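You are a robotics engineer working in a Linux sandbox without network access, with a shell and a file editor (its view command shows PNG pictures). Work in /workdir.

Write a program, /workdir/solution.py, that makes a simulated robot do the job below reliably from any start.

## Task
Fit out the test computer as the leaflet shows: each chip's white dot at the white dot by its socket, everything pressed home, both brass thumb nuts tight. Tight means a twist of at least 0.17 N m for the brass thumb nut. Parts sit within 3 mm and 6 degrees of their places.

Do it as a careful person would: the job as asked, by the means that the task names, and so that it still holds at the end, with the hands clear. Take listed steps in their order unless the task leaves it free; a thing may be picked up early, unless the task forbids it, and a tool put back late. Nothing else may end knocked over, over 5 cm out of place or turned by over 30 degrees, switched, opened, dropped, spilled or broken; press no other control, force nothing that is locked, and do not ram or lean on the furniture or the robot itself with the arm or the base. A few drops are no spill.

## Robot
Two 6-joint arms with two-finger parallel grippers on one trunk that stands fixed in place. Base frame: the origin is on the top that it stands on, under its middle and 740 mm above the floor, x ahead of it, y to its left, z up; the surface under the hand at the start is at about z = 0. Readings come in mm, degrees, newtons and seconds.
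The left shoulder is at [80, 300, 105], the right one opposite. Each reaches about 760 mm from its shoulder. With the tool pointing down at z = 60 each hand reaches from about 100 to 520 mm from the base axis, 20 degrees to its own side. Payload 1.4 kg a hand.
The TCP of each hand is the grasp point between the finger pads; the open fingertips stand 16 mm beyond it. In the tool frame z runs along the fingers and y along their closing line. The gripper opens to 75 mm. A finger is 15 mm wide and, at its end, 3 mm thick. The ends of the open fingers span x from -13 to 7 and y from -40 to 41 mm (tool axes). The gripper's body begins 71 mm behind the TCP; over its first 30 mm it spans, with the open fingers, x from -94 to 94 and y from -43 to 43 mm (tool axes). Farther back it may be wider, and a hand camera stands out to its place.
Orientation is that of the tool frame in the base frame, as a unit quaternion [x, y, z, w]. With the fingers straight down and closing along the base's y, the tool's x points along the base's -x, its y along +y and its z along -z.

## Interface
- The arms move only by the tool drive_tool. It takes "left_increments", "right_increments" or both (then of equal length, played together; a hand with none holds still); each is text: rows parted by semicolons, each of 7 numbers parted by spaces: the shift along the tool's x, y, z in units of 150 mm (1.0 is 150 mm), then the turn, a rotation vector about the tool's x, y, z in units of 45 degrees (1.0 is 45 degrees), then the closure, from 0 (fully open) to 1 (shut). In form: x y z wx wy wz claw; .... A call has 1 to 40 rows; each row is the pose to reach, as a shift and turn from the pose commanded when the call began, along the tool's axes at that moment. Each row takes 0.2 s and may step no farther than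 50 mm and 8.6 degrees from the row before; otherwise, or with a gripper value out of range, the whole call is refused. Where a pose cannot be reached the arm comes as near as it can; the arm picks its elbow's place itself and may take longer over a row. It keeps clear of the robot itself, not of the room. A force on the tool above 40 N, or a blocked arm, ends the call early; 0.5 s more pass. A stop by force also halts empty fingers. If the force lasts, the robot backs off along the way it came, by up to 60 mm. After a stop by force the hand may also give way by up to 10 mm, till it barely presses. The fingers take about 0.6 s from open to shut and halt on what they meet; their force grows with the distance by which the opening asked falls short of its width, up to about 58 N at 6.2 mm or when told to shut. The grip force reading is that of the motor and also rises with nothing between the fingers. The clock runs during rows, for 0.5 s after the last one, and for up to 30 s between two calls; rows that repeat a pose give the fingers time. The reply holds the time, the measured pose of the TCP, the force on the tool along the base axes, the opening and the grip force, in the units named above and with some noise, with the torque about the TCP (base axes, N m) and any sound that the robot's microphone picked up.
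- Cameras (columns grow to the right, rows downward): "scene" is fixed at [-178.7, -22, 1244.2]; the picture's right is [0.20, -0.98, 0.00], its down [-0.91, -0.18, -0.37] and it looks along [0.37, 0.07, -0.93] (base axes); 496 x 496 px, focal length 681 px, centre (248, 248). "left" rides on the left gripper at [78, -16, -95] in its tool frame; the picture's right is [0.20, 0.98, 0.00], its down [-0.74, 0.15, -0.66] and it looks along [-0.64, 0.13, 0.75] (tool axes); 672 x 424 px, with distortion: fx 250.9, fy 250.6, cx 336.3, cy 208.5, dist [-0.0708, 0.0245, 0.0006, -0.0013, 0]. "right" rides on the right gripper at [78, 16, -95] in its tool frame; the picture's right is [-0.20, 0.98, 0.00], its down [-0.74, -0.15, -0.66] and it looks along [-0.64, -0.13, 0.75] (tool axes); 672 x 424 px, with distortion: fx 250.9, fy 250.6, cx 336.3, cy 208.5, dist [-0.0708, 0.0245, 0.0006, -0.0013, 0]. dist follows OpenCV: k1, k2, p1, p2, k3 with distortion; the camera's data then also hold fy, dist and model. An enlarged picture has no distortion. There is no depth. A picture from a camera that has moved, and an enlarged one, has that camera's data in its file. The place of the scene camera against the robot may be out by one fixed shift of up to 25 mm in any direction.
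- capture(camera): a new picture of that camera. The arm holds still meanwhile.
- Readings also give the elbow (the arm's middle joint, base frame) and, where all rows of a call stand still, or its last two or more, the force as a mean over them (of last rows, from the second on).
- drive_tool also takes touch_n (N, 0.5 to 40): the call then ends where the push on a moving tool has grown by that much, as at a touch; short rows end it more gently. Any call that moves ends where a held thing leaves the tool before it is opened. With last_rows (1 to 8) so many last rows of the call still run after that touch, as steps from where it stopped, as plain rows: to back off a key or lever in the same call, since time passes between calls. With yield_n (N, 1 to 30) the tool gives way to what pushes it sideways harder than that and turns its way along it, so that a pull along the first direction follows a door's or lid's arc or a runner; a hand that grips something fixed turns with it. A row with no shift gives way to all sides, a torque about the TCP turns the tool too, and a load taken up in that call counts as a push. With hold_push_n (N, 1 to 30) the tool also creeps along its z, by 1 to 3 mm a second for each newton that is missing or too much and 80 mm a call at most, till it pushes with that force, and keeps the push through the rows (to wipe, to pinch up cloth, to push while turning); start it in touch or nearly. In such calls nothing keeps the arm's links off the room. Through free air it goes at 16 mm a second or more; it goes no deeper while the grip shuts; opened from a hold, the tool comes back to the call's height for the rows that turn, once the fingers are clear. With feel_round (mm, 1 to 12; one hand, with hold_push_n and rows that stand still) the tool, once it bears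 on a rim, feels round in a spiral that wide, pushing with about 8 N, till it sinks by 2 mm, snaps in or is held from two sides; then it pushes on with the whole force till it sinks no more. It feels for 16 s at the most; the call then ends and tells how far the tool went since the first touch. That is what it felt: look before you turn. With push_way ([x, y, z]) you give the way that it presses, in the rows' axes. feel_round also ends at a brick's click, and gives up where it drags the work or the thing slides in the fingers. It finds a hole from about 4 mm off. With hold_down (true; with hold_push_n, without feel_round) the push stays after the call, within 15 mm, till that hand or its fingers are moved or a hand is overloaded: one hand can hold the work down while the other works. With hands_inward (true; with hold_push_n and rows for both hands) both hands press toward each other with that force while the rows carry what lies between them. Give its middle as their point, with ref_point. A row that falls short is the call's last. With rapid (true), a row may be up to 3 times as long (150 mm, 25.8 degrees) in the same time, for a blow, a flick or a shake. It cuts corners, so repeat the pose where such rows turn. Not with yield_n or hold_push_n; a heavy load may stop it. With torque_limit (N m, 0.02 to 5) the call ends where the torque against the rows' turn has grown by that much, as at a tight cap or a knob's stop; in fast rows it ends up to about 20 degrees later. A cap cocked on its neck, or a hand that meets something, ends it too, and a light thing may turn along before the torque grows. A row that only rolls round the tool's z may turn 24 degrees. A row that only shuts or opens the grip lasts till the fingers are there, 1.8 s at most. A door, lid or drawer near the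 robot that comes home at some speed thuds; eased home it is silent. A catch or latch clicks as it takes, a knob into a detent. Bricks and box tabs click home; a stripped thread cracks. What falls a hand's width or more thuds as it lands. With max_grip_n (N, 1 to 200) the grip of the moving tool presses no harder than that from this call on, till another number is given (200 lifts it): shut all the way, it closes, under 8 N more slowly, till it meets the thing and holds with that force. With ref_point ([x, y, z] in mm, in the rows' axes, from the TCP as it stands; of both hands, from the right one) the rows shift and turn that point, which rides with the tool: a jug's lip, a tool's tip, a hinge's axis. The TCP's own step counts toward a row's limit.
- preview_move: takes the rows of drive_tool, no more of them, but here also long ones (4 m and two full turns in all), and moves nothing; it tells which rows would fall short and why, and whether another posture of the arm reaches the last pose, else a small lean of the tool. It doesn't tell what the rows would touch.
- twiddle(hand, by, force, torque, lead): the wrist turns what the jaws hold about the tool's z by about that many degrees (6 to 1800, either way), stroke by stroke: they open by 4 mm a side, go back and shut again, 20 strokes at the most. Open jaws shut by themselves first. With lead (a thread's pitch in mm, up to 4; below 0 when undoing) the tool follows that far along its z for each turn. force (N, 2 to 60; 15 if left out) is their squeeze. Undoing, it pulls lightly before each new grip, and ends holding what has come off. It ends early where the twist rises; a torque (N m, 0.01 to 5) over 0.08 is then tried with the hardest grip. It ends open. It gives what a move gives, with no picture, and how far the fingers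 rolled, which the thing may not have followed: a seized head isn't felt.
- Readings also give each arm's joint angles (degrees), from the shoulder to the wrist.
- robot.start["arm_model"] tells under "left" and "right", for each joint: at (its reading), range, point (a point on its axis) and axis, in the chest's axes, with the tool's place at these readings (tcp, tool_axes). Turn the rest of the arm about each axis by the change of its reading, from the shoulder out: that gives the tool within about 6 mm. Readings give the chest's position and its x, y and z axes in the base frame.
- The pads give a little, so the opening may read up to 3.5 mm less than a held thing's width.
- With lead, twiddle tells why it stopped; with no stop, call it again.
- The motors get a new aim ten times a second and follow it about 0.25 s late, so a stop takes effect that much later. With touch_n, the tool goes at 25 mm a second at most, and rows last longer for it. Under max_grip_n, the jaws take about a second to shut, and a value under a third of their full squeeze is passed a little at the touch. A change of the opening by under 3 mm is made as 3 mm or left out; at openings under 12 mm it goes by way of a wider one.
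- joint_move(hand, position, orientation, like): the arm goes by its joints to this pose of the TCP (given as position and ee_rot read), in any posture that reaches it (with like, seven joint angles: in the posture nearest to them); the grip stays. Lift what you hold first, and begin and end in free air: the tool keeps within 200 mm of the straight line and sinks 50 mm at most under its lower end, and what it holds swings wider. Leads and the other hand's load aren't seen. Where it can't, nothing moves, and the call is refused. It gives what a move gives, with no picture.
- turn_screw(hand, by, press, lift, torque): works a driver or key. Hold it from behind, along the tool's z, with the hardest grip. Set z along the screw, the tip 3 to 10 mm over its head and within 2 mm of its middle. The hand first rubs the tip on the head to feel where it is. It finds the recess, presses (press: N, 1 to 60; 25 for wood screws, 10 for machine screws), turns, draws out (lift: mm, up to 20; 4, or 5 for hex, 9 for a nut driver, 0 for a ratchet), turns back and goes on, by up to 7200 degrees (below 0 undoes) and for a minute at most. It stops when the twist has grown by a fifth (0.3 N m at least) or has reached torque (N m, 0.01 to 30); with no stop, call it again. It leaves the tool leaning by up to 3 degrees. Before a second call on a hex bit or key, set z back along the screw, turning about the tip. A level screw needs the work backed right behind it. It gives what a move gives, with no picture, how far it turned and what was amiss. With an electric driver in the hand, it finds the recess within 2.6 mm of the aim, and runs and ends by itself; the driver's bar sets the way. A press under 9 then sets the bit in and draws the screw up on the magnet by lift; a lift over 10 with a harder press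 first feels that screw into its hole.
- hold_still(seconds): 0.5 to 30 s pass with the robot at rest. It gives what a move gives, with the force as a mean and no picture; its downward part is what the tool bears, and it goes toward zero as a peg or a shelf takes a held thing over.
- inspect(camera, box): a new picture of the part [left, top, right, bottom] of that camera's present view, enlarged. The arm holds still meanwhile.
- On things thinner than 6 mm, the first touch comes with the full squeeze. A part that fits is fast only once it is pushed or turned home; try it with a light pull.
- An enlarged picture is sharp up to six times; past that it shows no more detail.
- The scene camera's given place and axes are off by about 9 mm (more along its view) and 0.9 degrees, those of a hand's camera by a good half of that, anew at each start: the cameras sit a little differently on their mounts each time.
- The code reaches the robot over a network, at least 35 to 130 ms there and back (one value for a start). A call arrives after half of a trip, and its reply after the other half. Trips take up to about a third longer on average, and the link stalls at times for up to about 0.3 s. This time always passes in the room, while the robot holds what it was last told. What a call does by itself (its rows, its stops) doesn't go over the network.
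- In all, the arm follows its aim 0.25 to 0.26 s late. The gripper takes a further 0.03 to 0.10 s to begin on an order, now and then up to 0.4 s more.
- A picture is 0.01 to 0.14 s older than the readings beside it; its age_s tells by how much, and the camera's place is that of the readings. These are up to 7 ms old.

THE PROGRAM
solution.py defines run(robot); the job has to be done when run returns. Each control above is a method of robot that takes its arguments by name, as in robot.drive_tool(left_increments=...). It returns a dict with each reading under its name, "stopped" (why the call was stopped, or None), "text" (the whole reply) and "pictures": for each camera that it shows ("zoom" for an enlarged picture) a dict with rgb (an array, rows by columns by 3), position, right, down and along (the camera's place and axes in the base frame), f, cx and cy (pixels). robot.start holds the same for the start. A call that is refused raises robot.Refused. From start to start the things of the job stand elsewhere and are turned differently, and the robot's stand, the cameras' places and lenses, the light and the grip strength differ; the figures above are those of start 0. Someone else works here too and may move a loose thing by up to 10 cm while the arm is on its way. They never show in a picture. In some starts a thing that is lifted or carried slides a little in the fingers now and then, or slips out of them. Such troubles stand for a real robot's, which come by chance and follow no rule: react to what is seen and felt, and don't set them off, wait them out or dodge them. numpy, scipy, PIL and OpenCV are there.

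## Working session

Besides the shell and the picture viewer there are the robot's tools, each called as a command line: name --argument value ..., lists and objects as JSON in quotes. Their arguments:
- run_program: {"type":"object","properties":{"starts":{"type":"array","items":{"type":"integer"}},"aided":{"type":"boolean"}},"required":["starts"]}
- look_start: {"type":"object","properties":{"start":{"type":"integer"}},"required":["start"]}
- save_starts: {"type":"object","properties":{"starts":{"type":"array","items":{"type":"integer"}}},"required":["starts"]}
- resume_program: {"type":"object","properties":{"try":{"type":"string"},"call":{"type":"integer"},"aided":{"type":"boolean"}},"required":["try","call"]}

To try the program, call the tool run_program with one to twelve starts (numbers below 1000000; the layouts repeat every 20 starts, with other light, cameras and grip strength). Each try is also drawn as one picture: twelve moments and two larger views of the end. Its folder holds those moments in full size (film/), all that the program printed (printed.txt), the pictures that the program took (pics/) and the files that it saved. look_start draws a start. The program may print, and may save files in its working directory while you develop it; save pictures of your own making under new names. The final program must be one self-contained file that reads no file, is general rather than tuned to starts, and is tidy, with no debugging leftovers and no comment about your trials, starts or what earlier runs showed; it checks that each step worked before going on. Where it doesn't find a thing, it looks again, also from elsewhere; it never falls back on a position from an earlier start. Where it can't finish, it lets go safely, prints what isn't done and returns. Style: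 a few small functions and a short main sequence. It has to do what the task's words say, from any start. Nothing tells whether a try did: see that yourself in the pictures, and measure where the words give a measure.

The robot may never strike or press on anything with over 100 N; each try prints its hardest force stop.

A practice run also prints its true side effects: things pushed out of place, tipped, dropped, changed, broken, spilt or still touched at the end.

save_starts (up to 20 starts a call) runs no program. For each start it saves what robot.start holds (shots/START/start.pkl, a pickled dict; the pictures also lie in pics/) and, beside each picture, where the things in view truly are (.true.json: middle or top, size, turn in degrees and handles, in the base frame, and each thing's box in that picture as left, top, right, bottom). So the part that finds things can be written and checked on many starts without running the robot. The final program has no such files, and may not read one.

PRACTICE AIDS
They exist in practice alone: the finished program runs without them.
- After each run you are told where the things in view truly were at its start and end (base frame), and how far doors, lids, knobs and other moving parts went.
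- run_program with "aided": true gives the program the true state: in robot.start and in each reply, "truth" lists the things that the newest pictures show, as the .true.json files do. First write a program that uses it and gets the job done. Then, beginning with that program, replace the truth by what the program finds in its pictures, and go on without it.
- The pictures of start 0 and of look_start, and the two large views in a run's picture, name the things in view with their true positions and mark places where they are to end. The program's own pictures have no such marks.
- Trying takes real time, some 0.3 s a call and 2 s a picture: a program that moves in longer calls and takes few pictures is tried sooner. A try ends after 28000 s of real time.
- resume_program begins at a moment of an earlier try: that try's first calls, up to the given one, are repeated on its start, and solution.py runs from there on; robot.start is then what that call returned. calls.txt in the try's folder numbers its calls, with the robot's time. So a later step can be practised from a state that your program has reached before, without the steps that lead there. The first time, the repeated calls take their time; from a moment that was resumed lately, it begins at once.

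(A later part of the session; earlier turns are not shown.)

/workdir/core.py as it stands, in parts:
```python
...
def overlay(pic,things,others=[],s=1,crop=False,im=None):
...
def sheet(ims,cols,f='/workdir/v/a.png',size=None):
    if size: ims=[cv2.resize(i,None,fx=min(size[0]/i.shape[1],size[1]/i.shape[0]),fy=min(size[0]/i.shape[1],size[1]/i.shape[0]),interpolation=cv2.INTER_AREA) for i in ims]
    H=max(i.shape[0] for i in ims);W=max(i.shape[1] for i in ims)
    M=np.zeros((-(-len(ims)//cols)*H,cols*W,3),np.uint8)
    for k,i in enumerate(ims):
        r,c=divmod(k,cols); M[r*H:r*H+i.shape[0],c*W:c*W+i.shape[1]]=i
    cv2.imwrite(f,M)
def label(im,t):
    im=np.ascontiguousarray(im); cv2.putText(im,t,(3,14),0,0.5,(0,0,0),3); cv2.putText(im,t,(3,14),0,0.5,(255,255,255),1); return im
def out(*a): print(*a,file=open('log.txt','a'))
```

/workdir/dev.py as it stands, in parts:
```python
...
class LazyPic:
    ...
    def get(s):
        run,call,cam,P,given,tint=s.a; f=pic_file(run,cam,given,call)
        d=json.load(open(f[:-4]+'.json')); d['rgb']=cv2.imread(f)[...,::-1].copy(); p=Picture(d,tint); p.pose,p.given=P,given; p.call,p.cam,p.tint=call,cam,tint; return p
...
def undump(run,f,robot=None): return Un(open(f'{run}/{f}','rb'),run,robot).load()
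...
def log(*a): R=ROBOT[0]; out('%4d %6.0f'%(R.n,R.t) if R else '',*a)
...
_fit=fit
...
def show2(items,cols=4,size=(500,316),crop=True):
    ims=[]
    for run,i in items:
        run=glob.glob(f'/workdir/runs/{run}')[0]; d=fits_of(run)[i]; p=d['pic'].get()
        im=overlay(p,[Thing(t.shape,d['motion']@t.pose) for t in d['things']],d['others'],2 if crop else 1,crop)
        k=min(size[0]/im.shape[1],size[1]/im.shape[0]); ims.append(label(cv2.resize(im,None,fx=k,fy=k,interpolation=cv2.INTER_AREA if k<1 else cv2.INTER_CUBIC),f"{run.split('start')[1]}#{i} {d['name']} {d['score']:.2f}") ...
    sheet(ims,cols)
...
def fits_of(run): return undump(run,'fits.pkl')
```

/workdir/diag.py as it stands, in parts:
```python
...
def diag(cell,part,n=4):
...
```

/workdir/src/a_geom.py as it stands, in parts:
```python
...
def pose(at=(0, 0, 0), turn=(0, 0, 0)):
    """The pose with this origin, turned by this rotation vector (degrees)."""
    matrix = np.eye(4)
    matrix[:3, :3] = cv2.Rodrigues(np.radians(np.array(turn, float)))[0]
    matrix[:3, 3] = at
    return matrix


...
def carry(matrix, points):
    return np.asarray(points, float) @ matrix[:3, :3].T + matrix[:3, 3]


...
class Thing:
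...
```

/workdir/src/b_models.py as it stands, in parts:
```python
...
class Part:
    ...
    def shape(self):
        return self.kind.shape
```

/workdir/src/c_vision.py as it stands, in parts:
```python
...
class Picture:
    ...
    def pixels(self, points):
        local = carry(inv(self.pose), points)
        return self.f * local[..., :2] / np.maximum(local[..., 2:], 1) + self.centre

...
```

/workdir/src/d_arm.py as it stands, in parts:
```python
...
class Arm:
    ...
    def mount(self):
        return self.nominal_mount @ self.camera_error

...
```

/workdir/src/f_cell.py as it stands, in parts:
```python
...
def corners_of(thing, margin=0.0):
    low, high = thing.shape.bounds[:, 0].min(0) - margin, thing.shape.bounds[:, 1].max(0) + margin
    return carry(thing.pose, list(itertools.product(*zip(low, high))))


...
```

View /workdir/v/a.png

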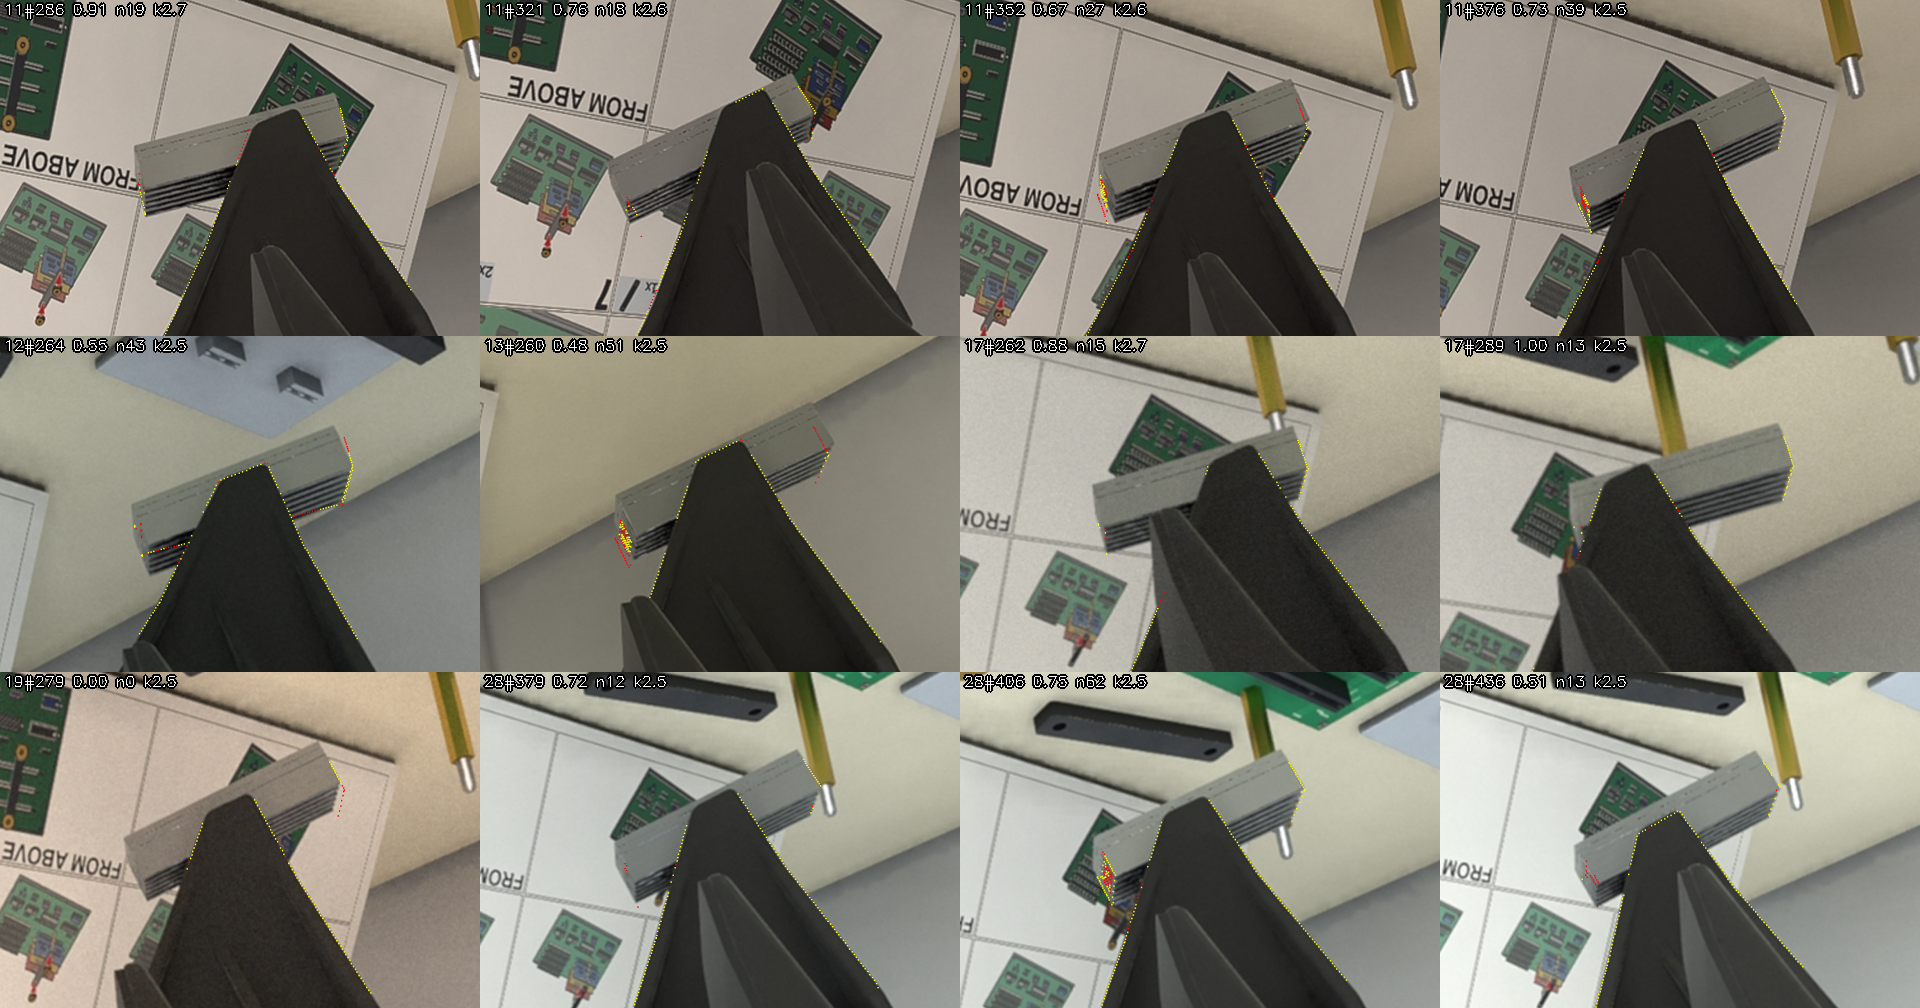

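```bash
cd /workdir && cat > t62.py <<'EOF'
from dev import *
import re
for run in sorted(glob.glob('/workdir/runs/06[34]_*')):
    cell=undump(run,sorted(glob.glob(run+'/cell_*.pkl'),key=lambda f:int(f.split('_')[-1][:-4]))[0].split('/')[-1])
    H={'left':[],'right':[]}; side=None; kind=None
    for l in open(run+'/log.txt'):
        w=l.split()
        if len(w)>4 and w[2]=='MOVE': side='left' if ' left ' in l else 'right'; kind=w[3]; first=True
        if len(w)>4 and w[2]=='SHOWN' and first:
            first=False
            if kind in('memory',): v=[float(x) for x in re.findall(r'-?\d+\.?\d*',l.split('[')[1])]; H[side].append((v[0],v[2]))
    for arm in cell.arms:
        S=[(gap(np.eye(4),inv(arm.mount)@inv(s[3])) if 0 else gap(np.eye(4),arm.mount@inv(s[3]))) for s in cell.sightings if s[0] is arm and not s[5]]
        tips=[carry(arm.mount@inv(s[3]),(7,0,16))-(7,0,16) for s in cell.sightings if s[0] is arm and not s[5]]
        if H[arm.side]: print(run[-12:],arm.side[0],'H',np.median(H[arm.side],0).round(1),'cam',gap(np.eye(4),arm.camera_error).round(1),' tips',' '.join('(%.1f,%.1f)'%(t[0],t[2]) for t in tips))
EOF
python t62.py; python - <<'EOF'
from dev import *
it=[]
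for r in ('064_start17','063_start25'):
    F=fits_of('/workdir/runs/'+r); idx=[i for i,d in enumerate(F) if d['by']=='sight_fingers']
    it+=[(r,i) for i in (idx[:4] if '17' in r else idx[4:8])]
show2(it,4,(500,316),False)
EOF
```

```text
/063_start22 l H [ 0.6 -1.1] cam [ 2.7 -8.  -0.9 -0.4 -0.1  0.4]  tips (-0.1,-0.1) (0.0,-0.4) (-0.2,0.5) (-0.2,0.1)
/063_start24 r H [1.  0.1] cam [-1.3 -1.3  1.9  0.5  0.3  0.1]  tips (0.1,-0.0) (-0.3,0.2) (-0.0,-0.1) (-0.1,0.1)
/063_start25 r H [-0.8 -0. ] cam [-2.6 -3.1 -2.6 -0.2  0.3 -0.2]  tips (-0.2,0.3) (0.3,-0.7) (0.1,-0.3) (-0.0,-0.1)
/064_start11 l H [ 0.1 -0.6] cam [ 2.3 -2.  -1.6  0.3  0.2 -0. ]  tips (-0.0,0.2) (0.7,-1.4) (-0.6,0.7) (-0.3,0.2)
/064_start12 r H [ 1.3 -0.1] cam [ 2.   3.5 -0.8 -0.1  0.3 -0.3]  tips (0.0,-0.2) (-0.3,0.6) (-0.3,0.6) (-0.1,-0.2)
/064_start13 r H [-0.2 -0.2] cam [-2.  -2.3  3.3  0.4 -0.  -0. ]  tips (-0.1,0.2) (0.3,-0.6) (-0.7,1.1) (-0.1,-0.1)
/064_start17 l H [1.9 0.3] cam [ 5.3 -5.2  5.   0.6  0.   0.5]  tips (0.1,0.0) (0.6,-1.0) (-0.2,0.4) (0.3,-0.7)
/064_start19 l H [0.8 0.1] cam [-1.5  8.3  6.6  0.4  0.2  0.6]  tips (0.2,-0.5) (0.2,-0.2) (0.2,-0.3) (-0.1,0.2)
/064_start28 l H [1.5 0. ] cam [-1.6 -3.3 -2.3 -0.2 -0.2  0.1]  tips (-0.0,-0.1) (-0.5,0.6) (-0.6,0.9) (0.1,-0.2)
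s/064_start9 r H [-0.2 -0.3] cam [  3.1   0.7 -13.3  -0.   -0.4  -0.4]  tips (-0.2,0.4) (-0.5,0.6) (-0.2,0.1)
```

View /workdir/v/a.png

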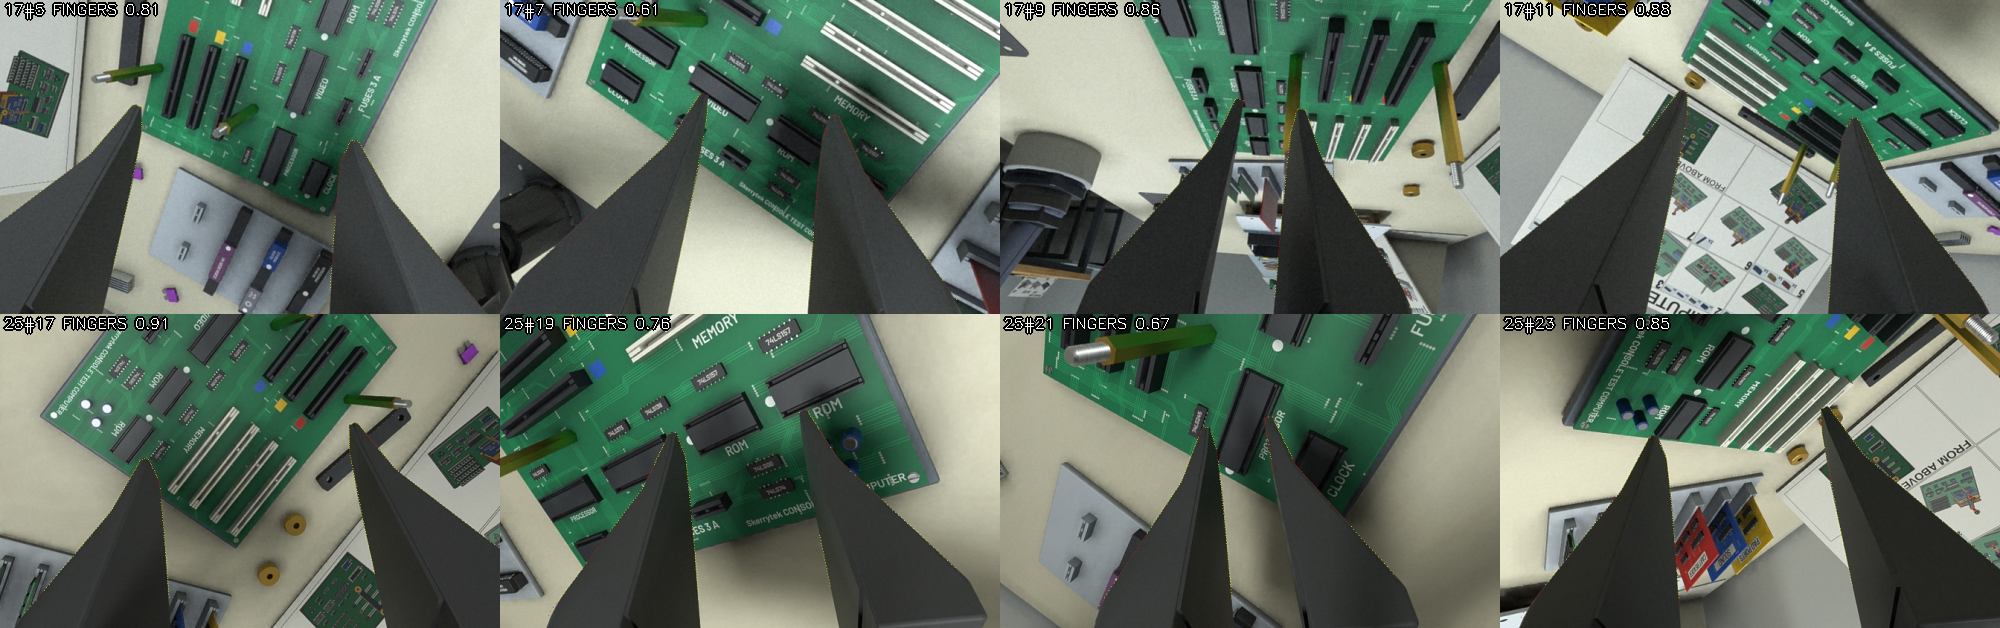

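```bash
cd /workdir && cat > t63.py <<'EOF'
from dev import *
import dev,sys
# own-camera refit of held memory / cards with a free shift across the line of sight
for run in sorted(glob.glob('/workdir/runs/06[34]_*')):
    F=fits_of(run); out=[]; last=None
    for i,d in enumerate(F):
        if d['by']=='show_held': last=i
        if d['by']=='see_held' and last and ('memory' in d['name'] or 'card' in d['name']) and i>last+3:
            last=None; p=d['pic'].get(); fr=d['frame']@pose(turn=(0,-32,0))
            r=dev._fit(p,d['things'],d['others'],(2,.7,.3,1,.3,1),fr,8,.95)
            g=gap(np.eye(4),inv(fr)@r.motion@fr); s=np.sqrt(np.diag(inv(r.weight+np.diag(1/np.array([9,.7,.3,1,.3,1])**2))))[0] if r.weight is not None else 9
            out.append('%s%.1f(%.1f)'%(d['name'][0],g[0],s))
    if out: print(run[-12:],' '.join(out))
EOF
python t63.py
```

```text
/063_start22 m0.1(0.1) m-0.1(0.1) m0.2(0.1) m-0.0(0.1) r-0.2(0.2) y0.0(0.2) b-0.7(4.3)
/063_start24 m-0.4(0.1) m-0.4(0.1) m-0.6(0.1) m-0.6(0.1) r1.1(0.3) y1.5(0.3) b-0.4(0.5) b-0.8(0.5) b2.2(0.4)
/063_start25 m-0.2(0.1) m-0.4(0.1) m0.1(0.1) m0.0(0.1) r1.0(0.3) y2.4(0.3) b0.1(0.5)
/064_start11 m0.1(0.1) m0.0(0.1) m0.4(0.1) m0.3(0.1) r1.9(0.2) r0.5(0.2) y0.8(0.1) b0.2(0.2)
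/064_start12 m-0.8(0.1) m-0.8(0.1) m-0.8(0.1) m-0.5(0.1) r0.2(0.3) y0.1(0.3) y0.2(0.3) b-0.7(0.3)
/064_start13 m-0.0(0.1) m0.5(0.1) m-0.1(0.1) m0.0(0.1) r1.2(0.3) r0.3(0.3)
/064_start17 m-1.5(0.1) m-1.2(0.1) m-1.2(0.1) m-1.8(0.1) m-3.2(0.1) m-1.2(0.1) m-1.1(0.1) m-1.6(0.1) r-1.3(0.2) r-1.3(0.2) y-1.4(0.2) y-1.4(0.2) b2.5(0.2)
/064_start19 m-1.1(0.1) m-0.9(0.1) m-0.8(0.1) m-1.3(0.1) r-0.2(0.2) y-1.1(0.2) b-2.6(0.2)
/064_start28 m-0.9(0.1) m-1.4(0.1) m-1.3(0.1) m-0.4(0.1) r-1.0(0.1) y0.3(0.2) b-0.2(0.2)
s/064_start9 m0.1(0.1) m0.1(0.1) m1.0(0.1) m-1.0(0.1) r1.1(0.3) y0.9(0.2) b0.5(0.4)
```

```bash
cd /workdir && cat > t64.py <<'EOF'
from dev import *
ims=[]
for r in ('064_start17','064_start28','064_start12','063_start25','064_start13','063_start22'):
    run='/workdir/runs/'+r; F=fits_of(run)
    idx=[i for i,d in enumerate(F) if d['by']=='sight' and d['name']=='RACK'][:3]
    d=F[idx[0]]; p=d['pic'].get(); fing=d['others'][:2]
    for d in (F[idx[0]],):
      p=d['pic'].get(); fing=d['others'][:2]
      for t in fing:
        c=p.pixels(carry(t.pose,(7,0,14))); k=p.f/135; w=int(9*k); Z=400/(2*w)
        im=cv2.resize(cv2.getRectSubPix(p.rgb[...,::-1].copy(),(2*w+1,2*w+1),tuple(map(float,c))),(400,400),interpolation=cv2.INTER_CUBIC); Z=400/(2*w+1)
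        im=(255*(im/255.)**.6).astype(np.uint8)
        P=carry(t.pose,t.shape.points); 
        for q in p.pixels(P): cv2.circle(im,tuple(np.rint((q-c)*Z+199.5).astype(int)),1,(0,0,255),-1)
        ims.append(label(im,r[-7:]+' k%.1f'%k))
sheet(ims,4)
EOF
python t64.py
```

```text
(no output)
```

View /workdir/v/a.png

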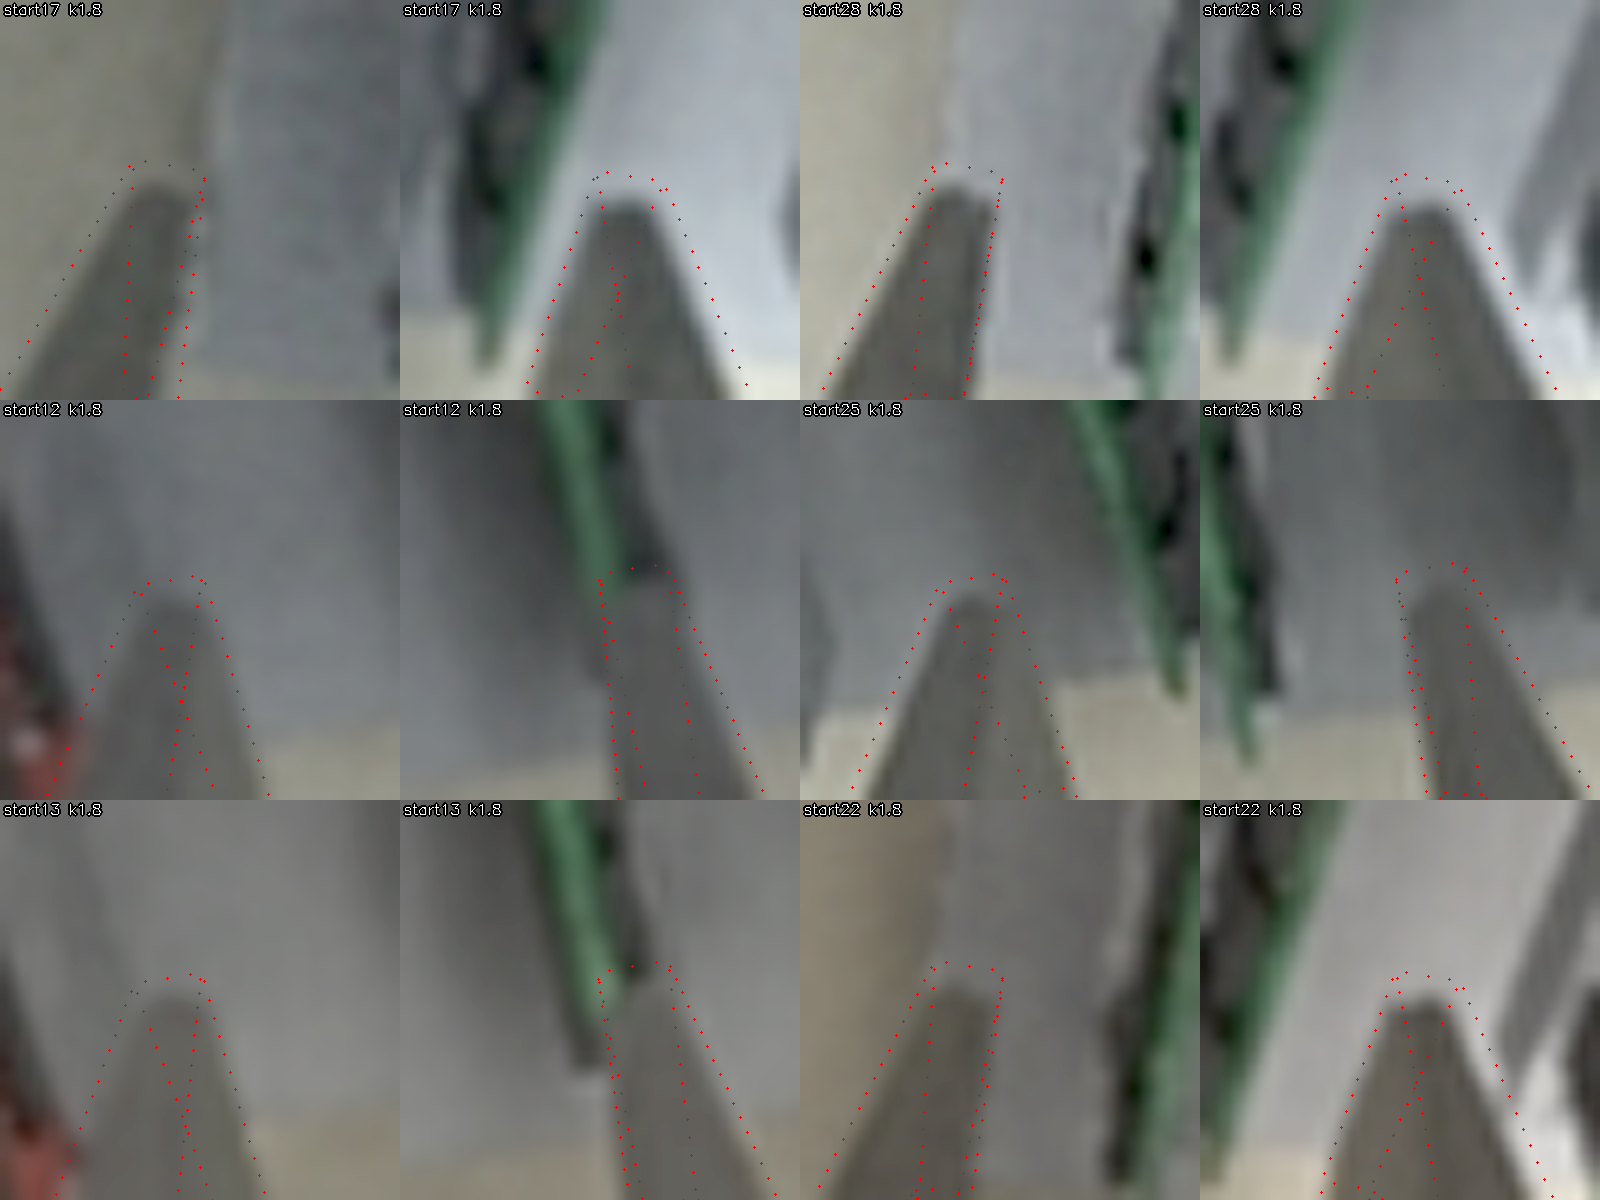

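```bash
cd /workdir && cat > t65.py <<'EOF'
from dev import *
ims=[]
for r in ('064_start17','063_start25','064_start28','064_start13'):
    run='/workdir/runs/'+r; F=fits_of(run)
    i=[i for i,d in enumerate(F) if d['by']=='show_held' and len(d['things'])==1 and 'memory' in d['name']][0]
    d,h=F[i],F[i+1]; p=d['pic'].get(); print(r,gap(np.eye(4),inv(F[i-1]['frame'])@F[i-1]['motion']@F[i-1]['frame']).round(1),carry(inv(d['frame']),p.pose[:3,3]).round(0))
    T=[Thing(t.shape,d['motion']@t.pose) for t in d['things']]+[Thing(t.shape,h['motion']@t.pose) for t in h['things']]
    im=overlay(p,T,d['others'][2:],2,False); ims.append(label(cv2.resize(im,(1008,636)),r))
sheet(ims,2)
EOF
python t65.py
```

```text
064_start17 [ 0.9 -2.1  2.8 -0.2  1.1 -0.3] [-102. -306. -118.]
063_start25 [-2.8 -0.6  0.8  0.4 -0.6 -0.1] [ -75.  316. -118.]
064_start28 [ 1.5  1.6  4.8 -0.6  0.6 -0.3] [ -70. -320. -147.]
064_start13 [-2.1 -1.7  0.   0.1 -0.2  0.2] [ -81.  340. -130.]
```

View /workdir/v/a.png

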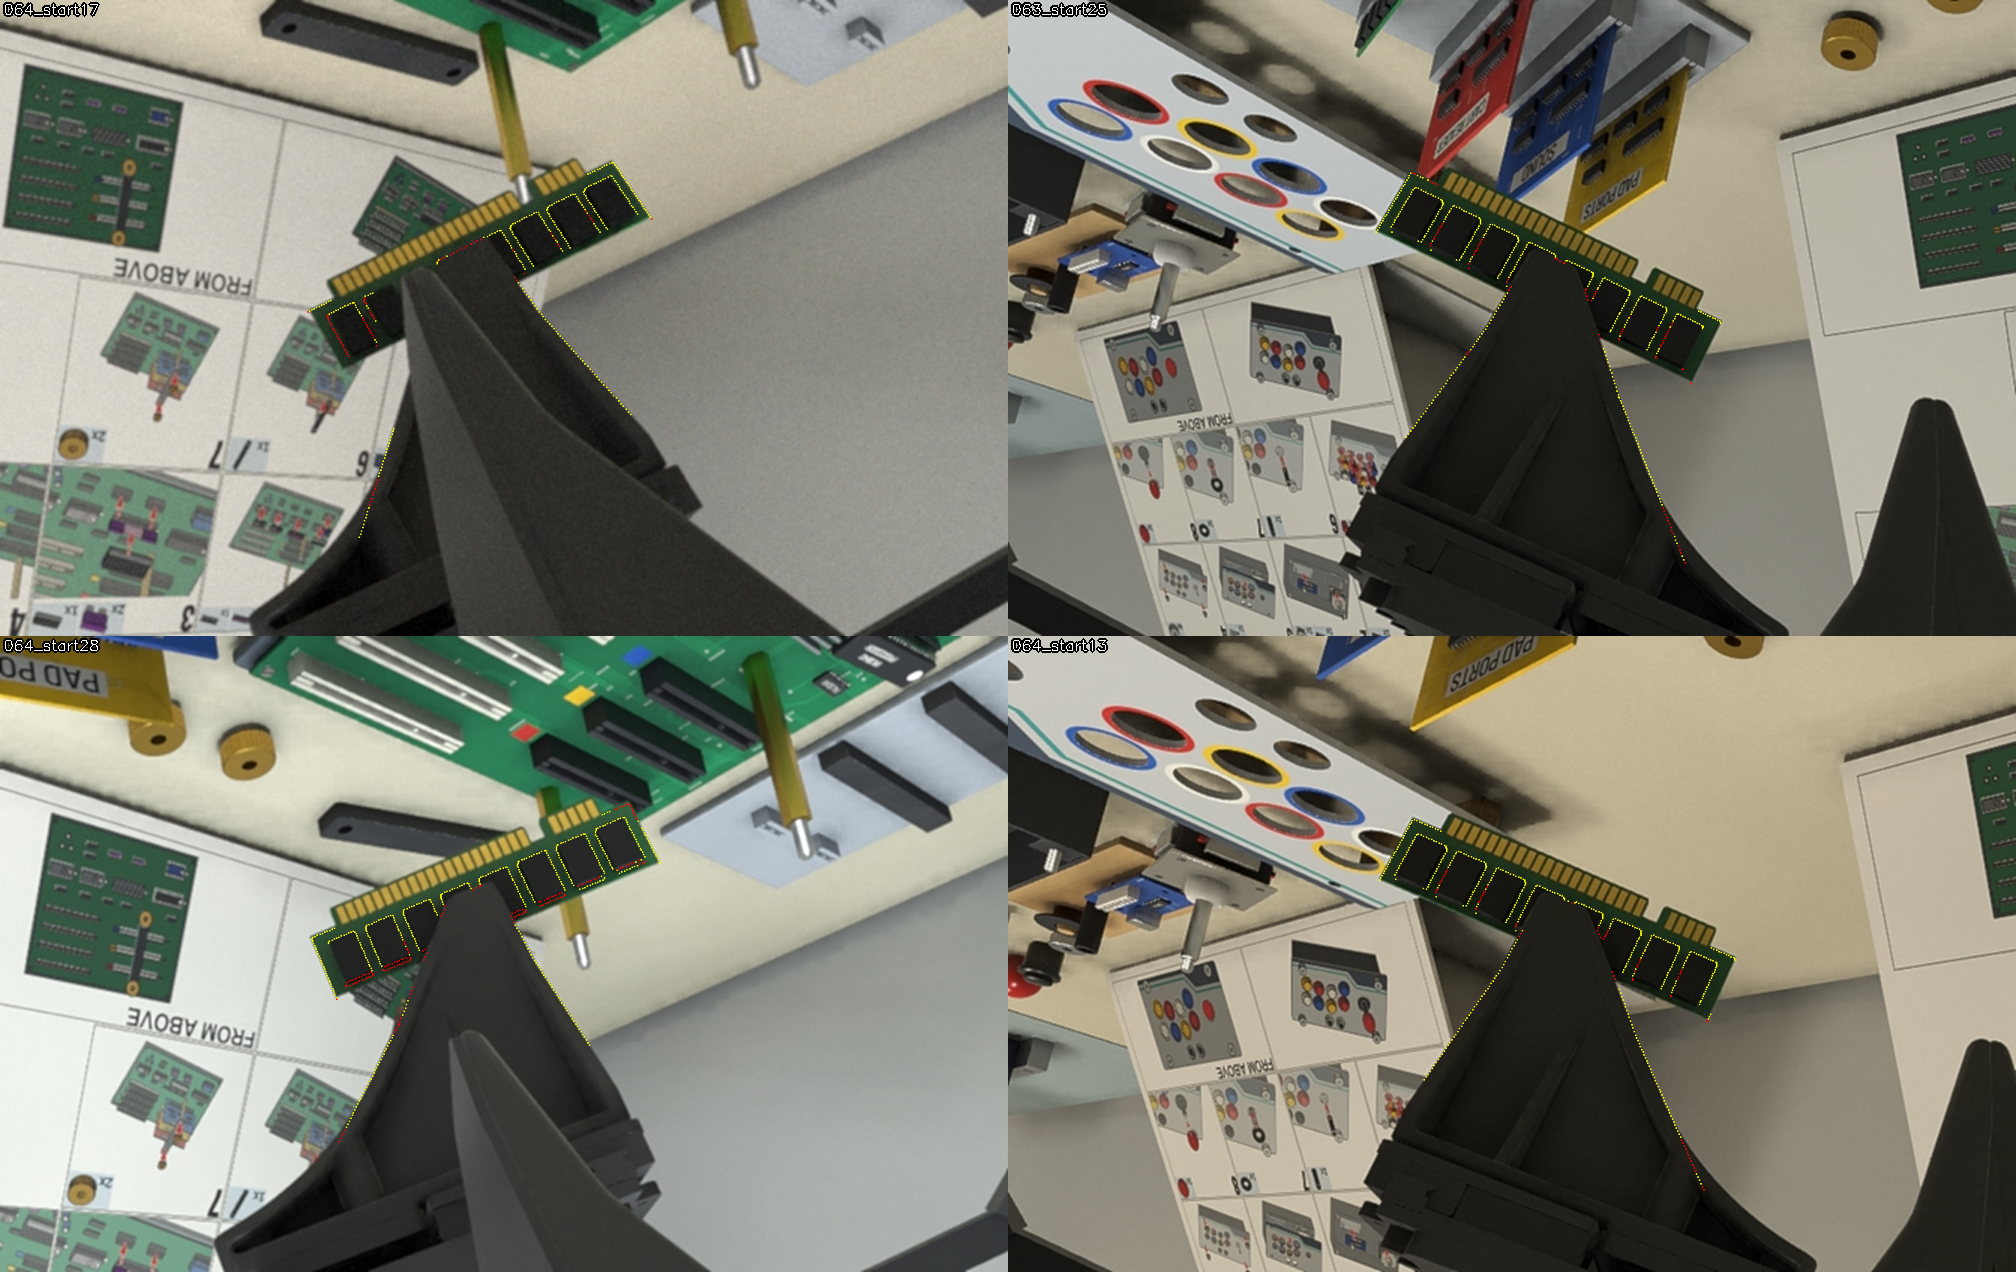

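```bash
cd /workdir && cat > t66.py <<'EOF'
from dev import *
ims=[]
def crop(r,i,over):
    run='/workdir/runs/'+r; d=fits_of(run)[i]; p=d['pic'].get(); T=[Thing(t.shape,d['motion']@t.pose) for t in d['things']]
    P=p.pixels(corners_of(T[0],4)); lo,hi=P.min(0),P.max(0); c=(lo+hi)/2; w=max((hi-lo)[0],(hi-lo)[1]*1.3)
    im=overlay(p,T,d['others'],2,False) if over else cv2.resize(p.rgb[...,::-1],None,fx=2,fy=2,interpolation=cv2.INTER_CUBIC)
    im=cv2.getRectSubPix(im,(int(2*w),int(2*w/1.3)),(float(2*c[0]),float(2*c[1])))
    return label(cv2.resize(im,(500,385),interpolation=cv2.INTER_CUBIC),f"{r[-7:]}#{i} {d['score']:.2f}")
for r,i in (('064_start19',276),('064_start19',289),('064_start19',291),('064_start19',293)):
    ims.append(crop(r,i,1))
for r in ('064_start28','064_start11'):
    F=fits_of('/workdir/runs/'+r); idx=[i for i,d in enumerate(F) if d['by']=='see_seated' and 'sink' in d['name']]
    ims+=[crop(r,i,0) for i in idx[:2]+idx[-2:]]
sheet(ims,4)
EOF
python t66.py
```

```text
(no output)
```

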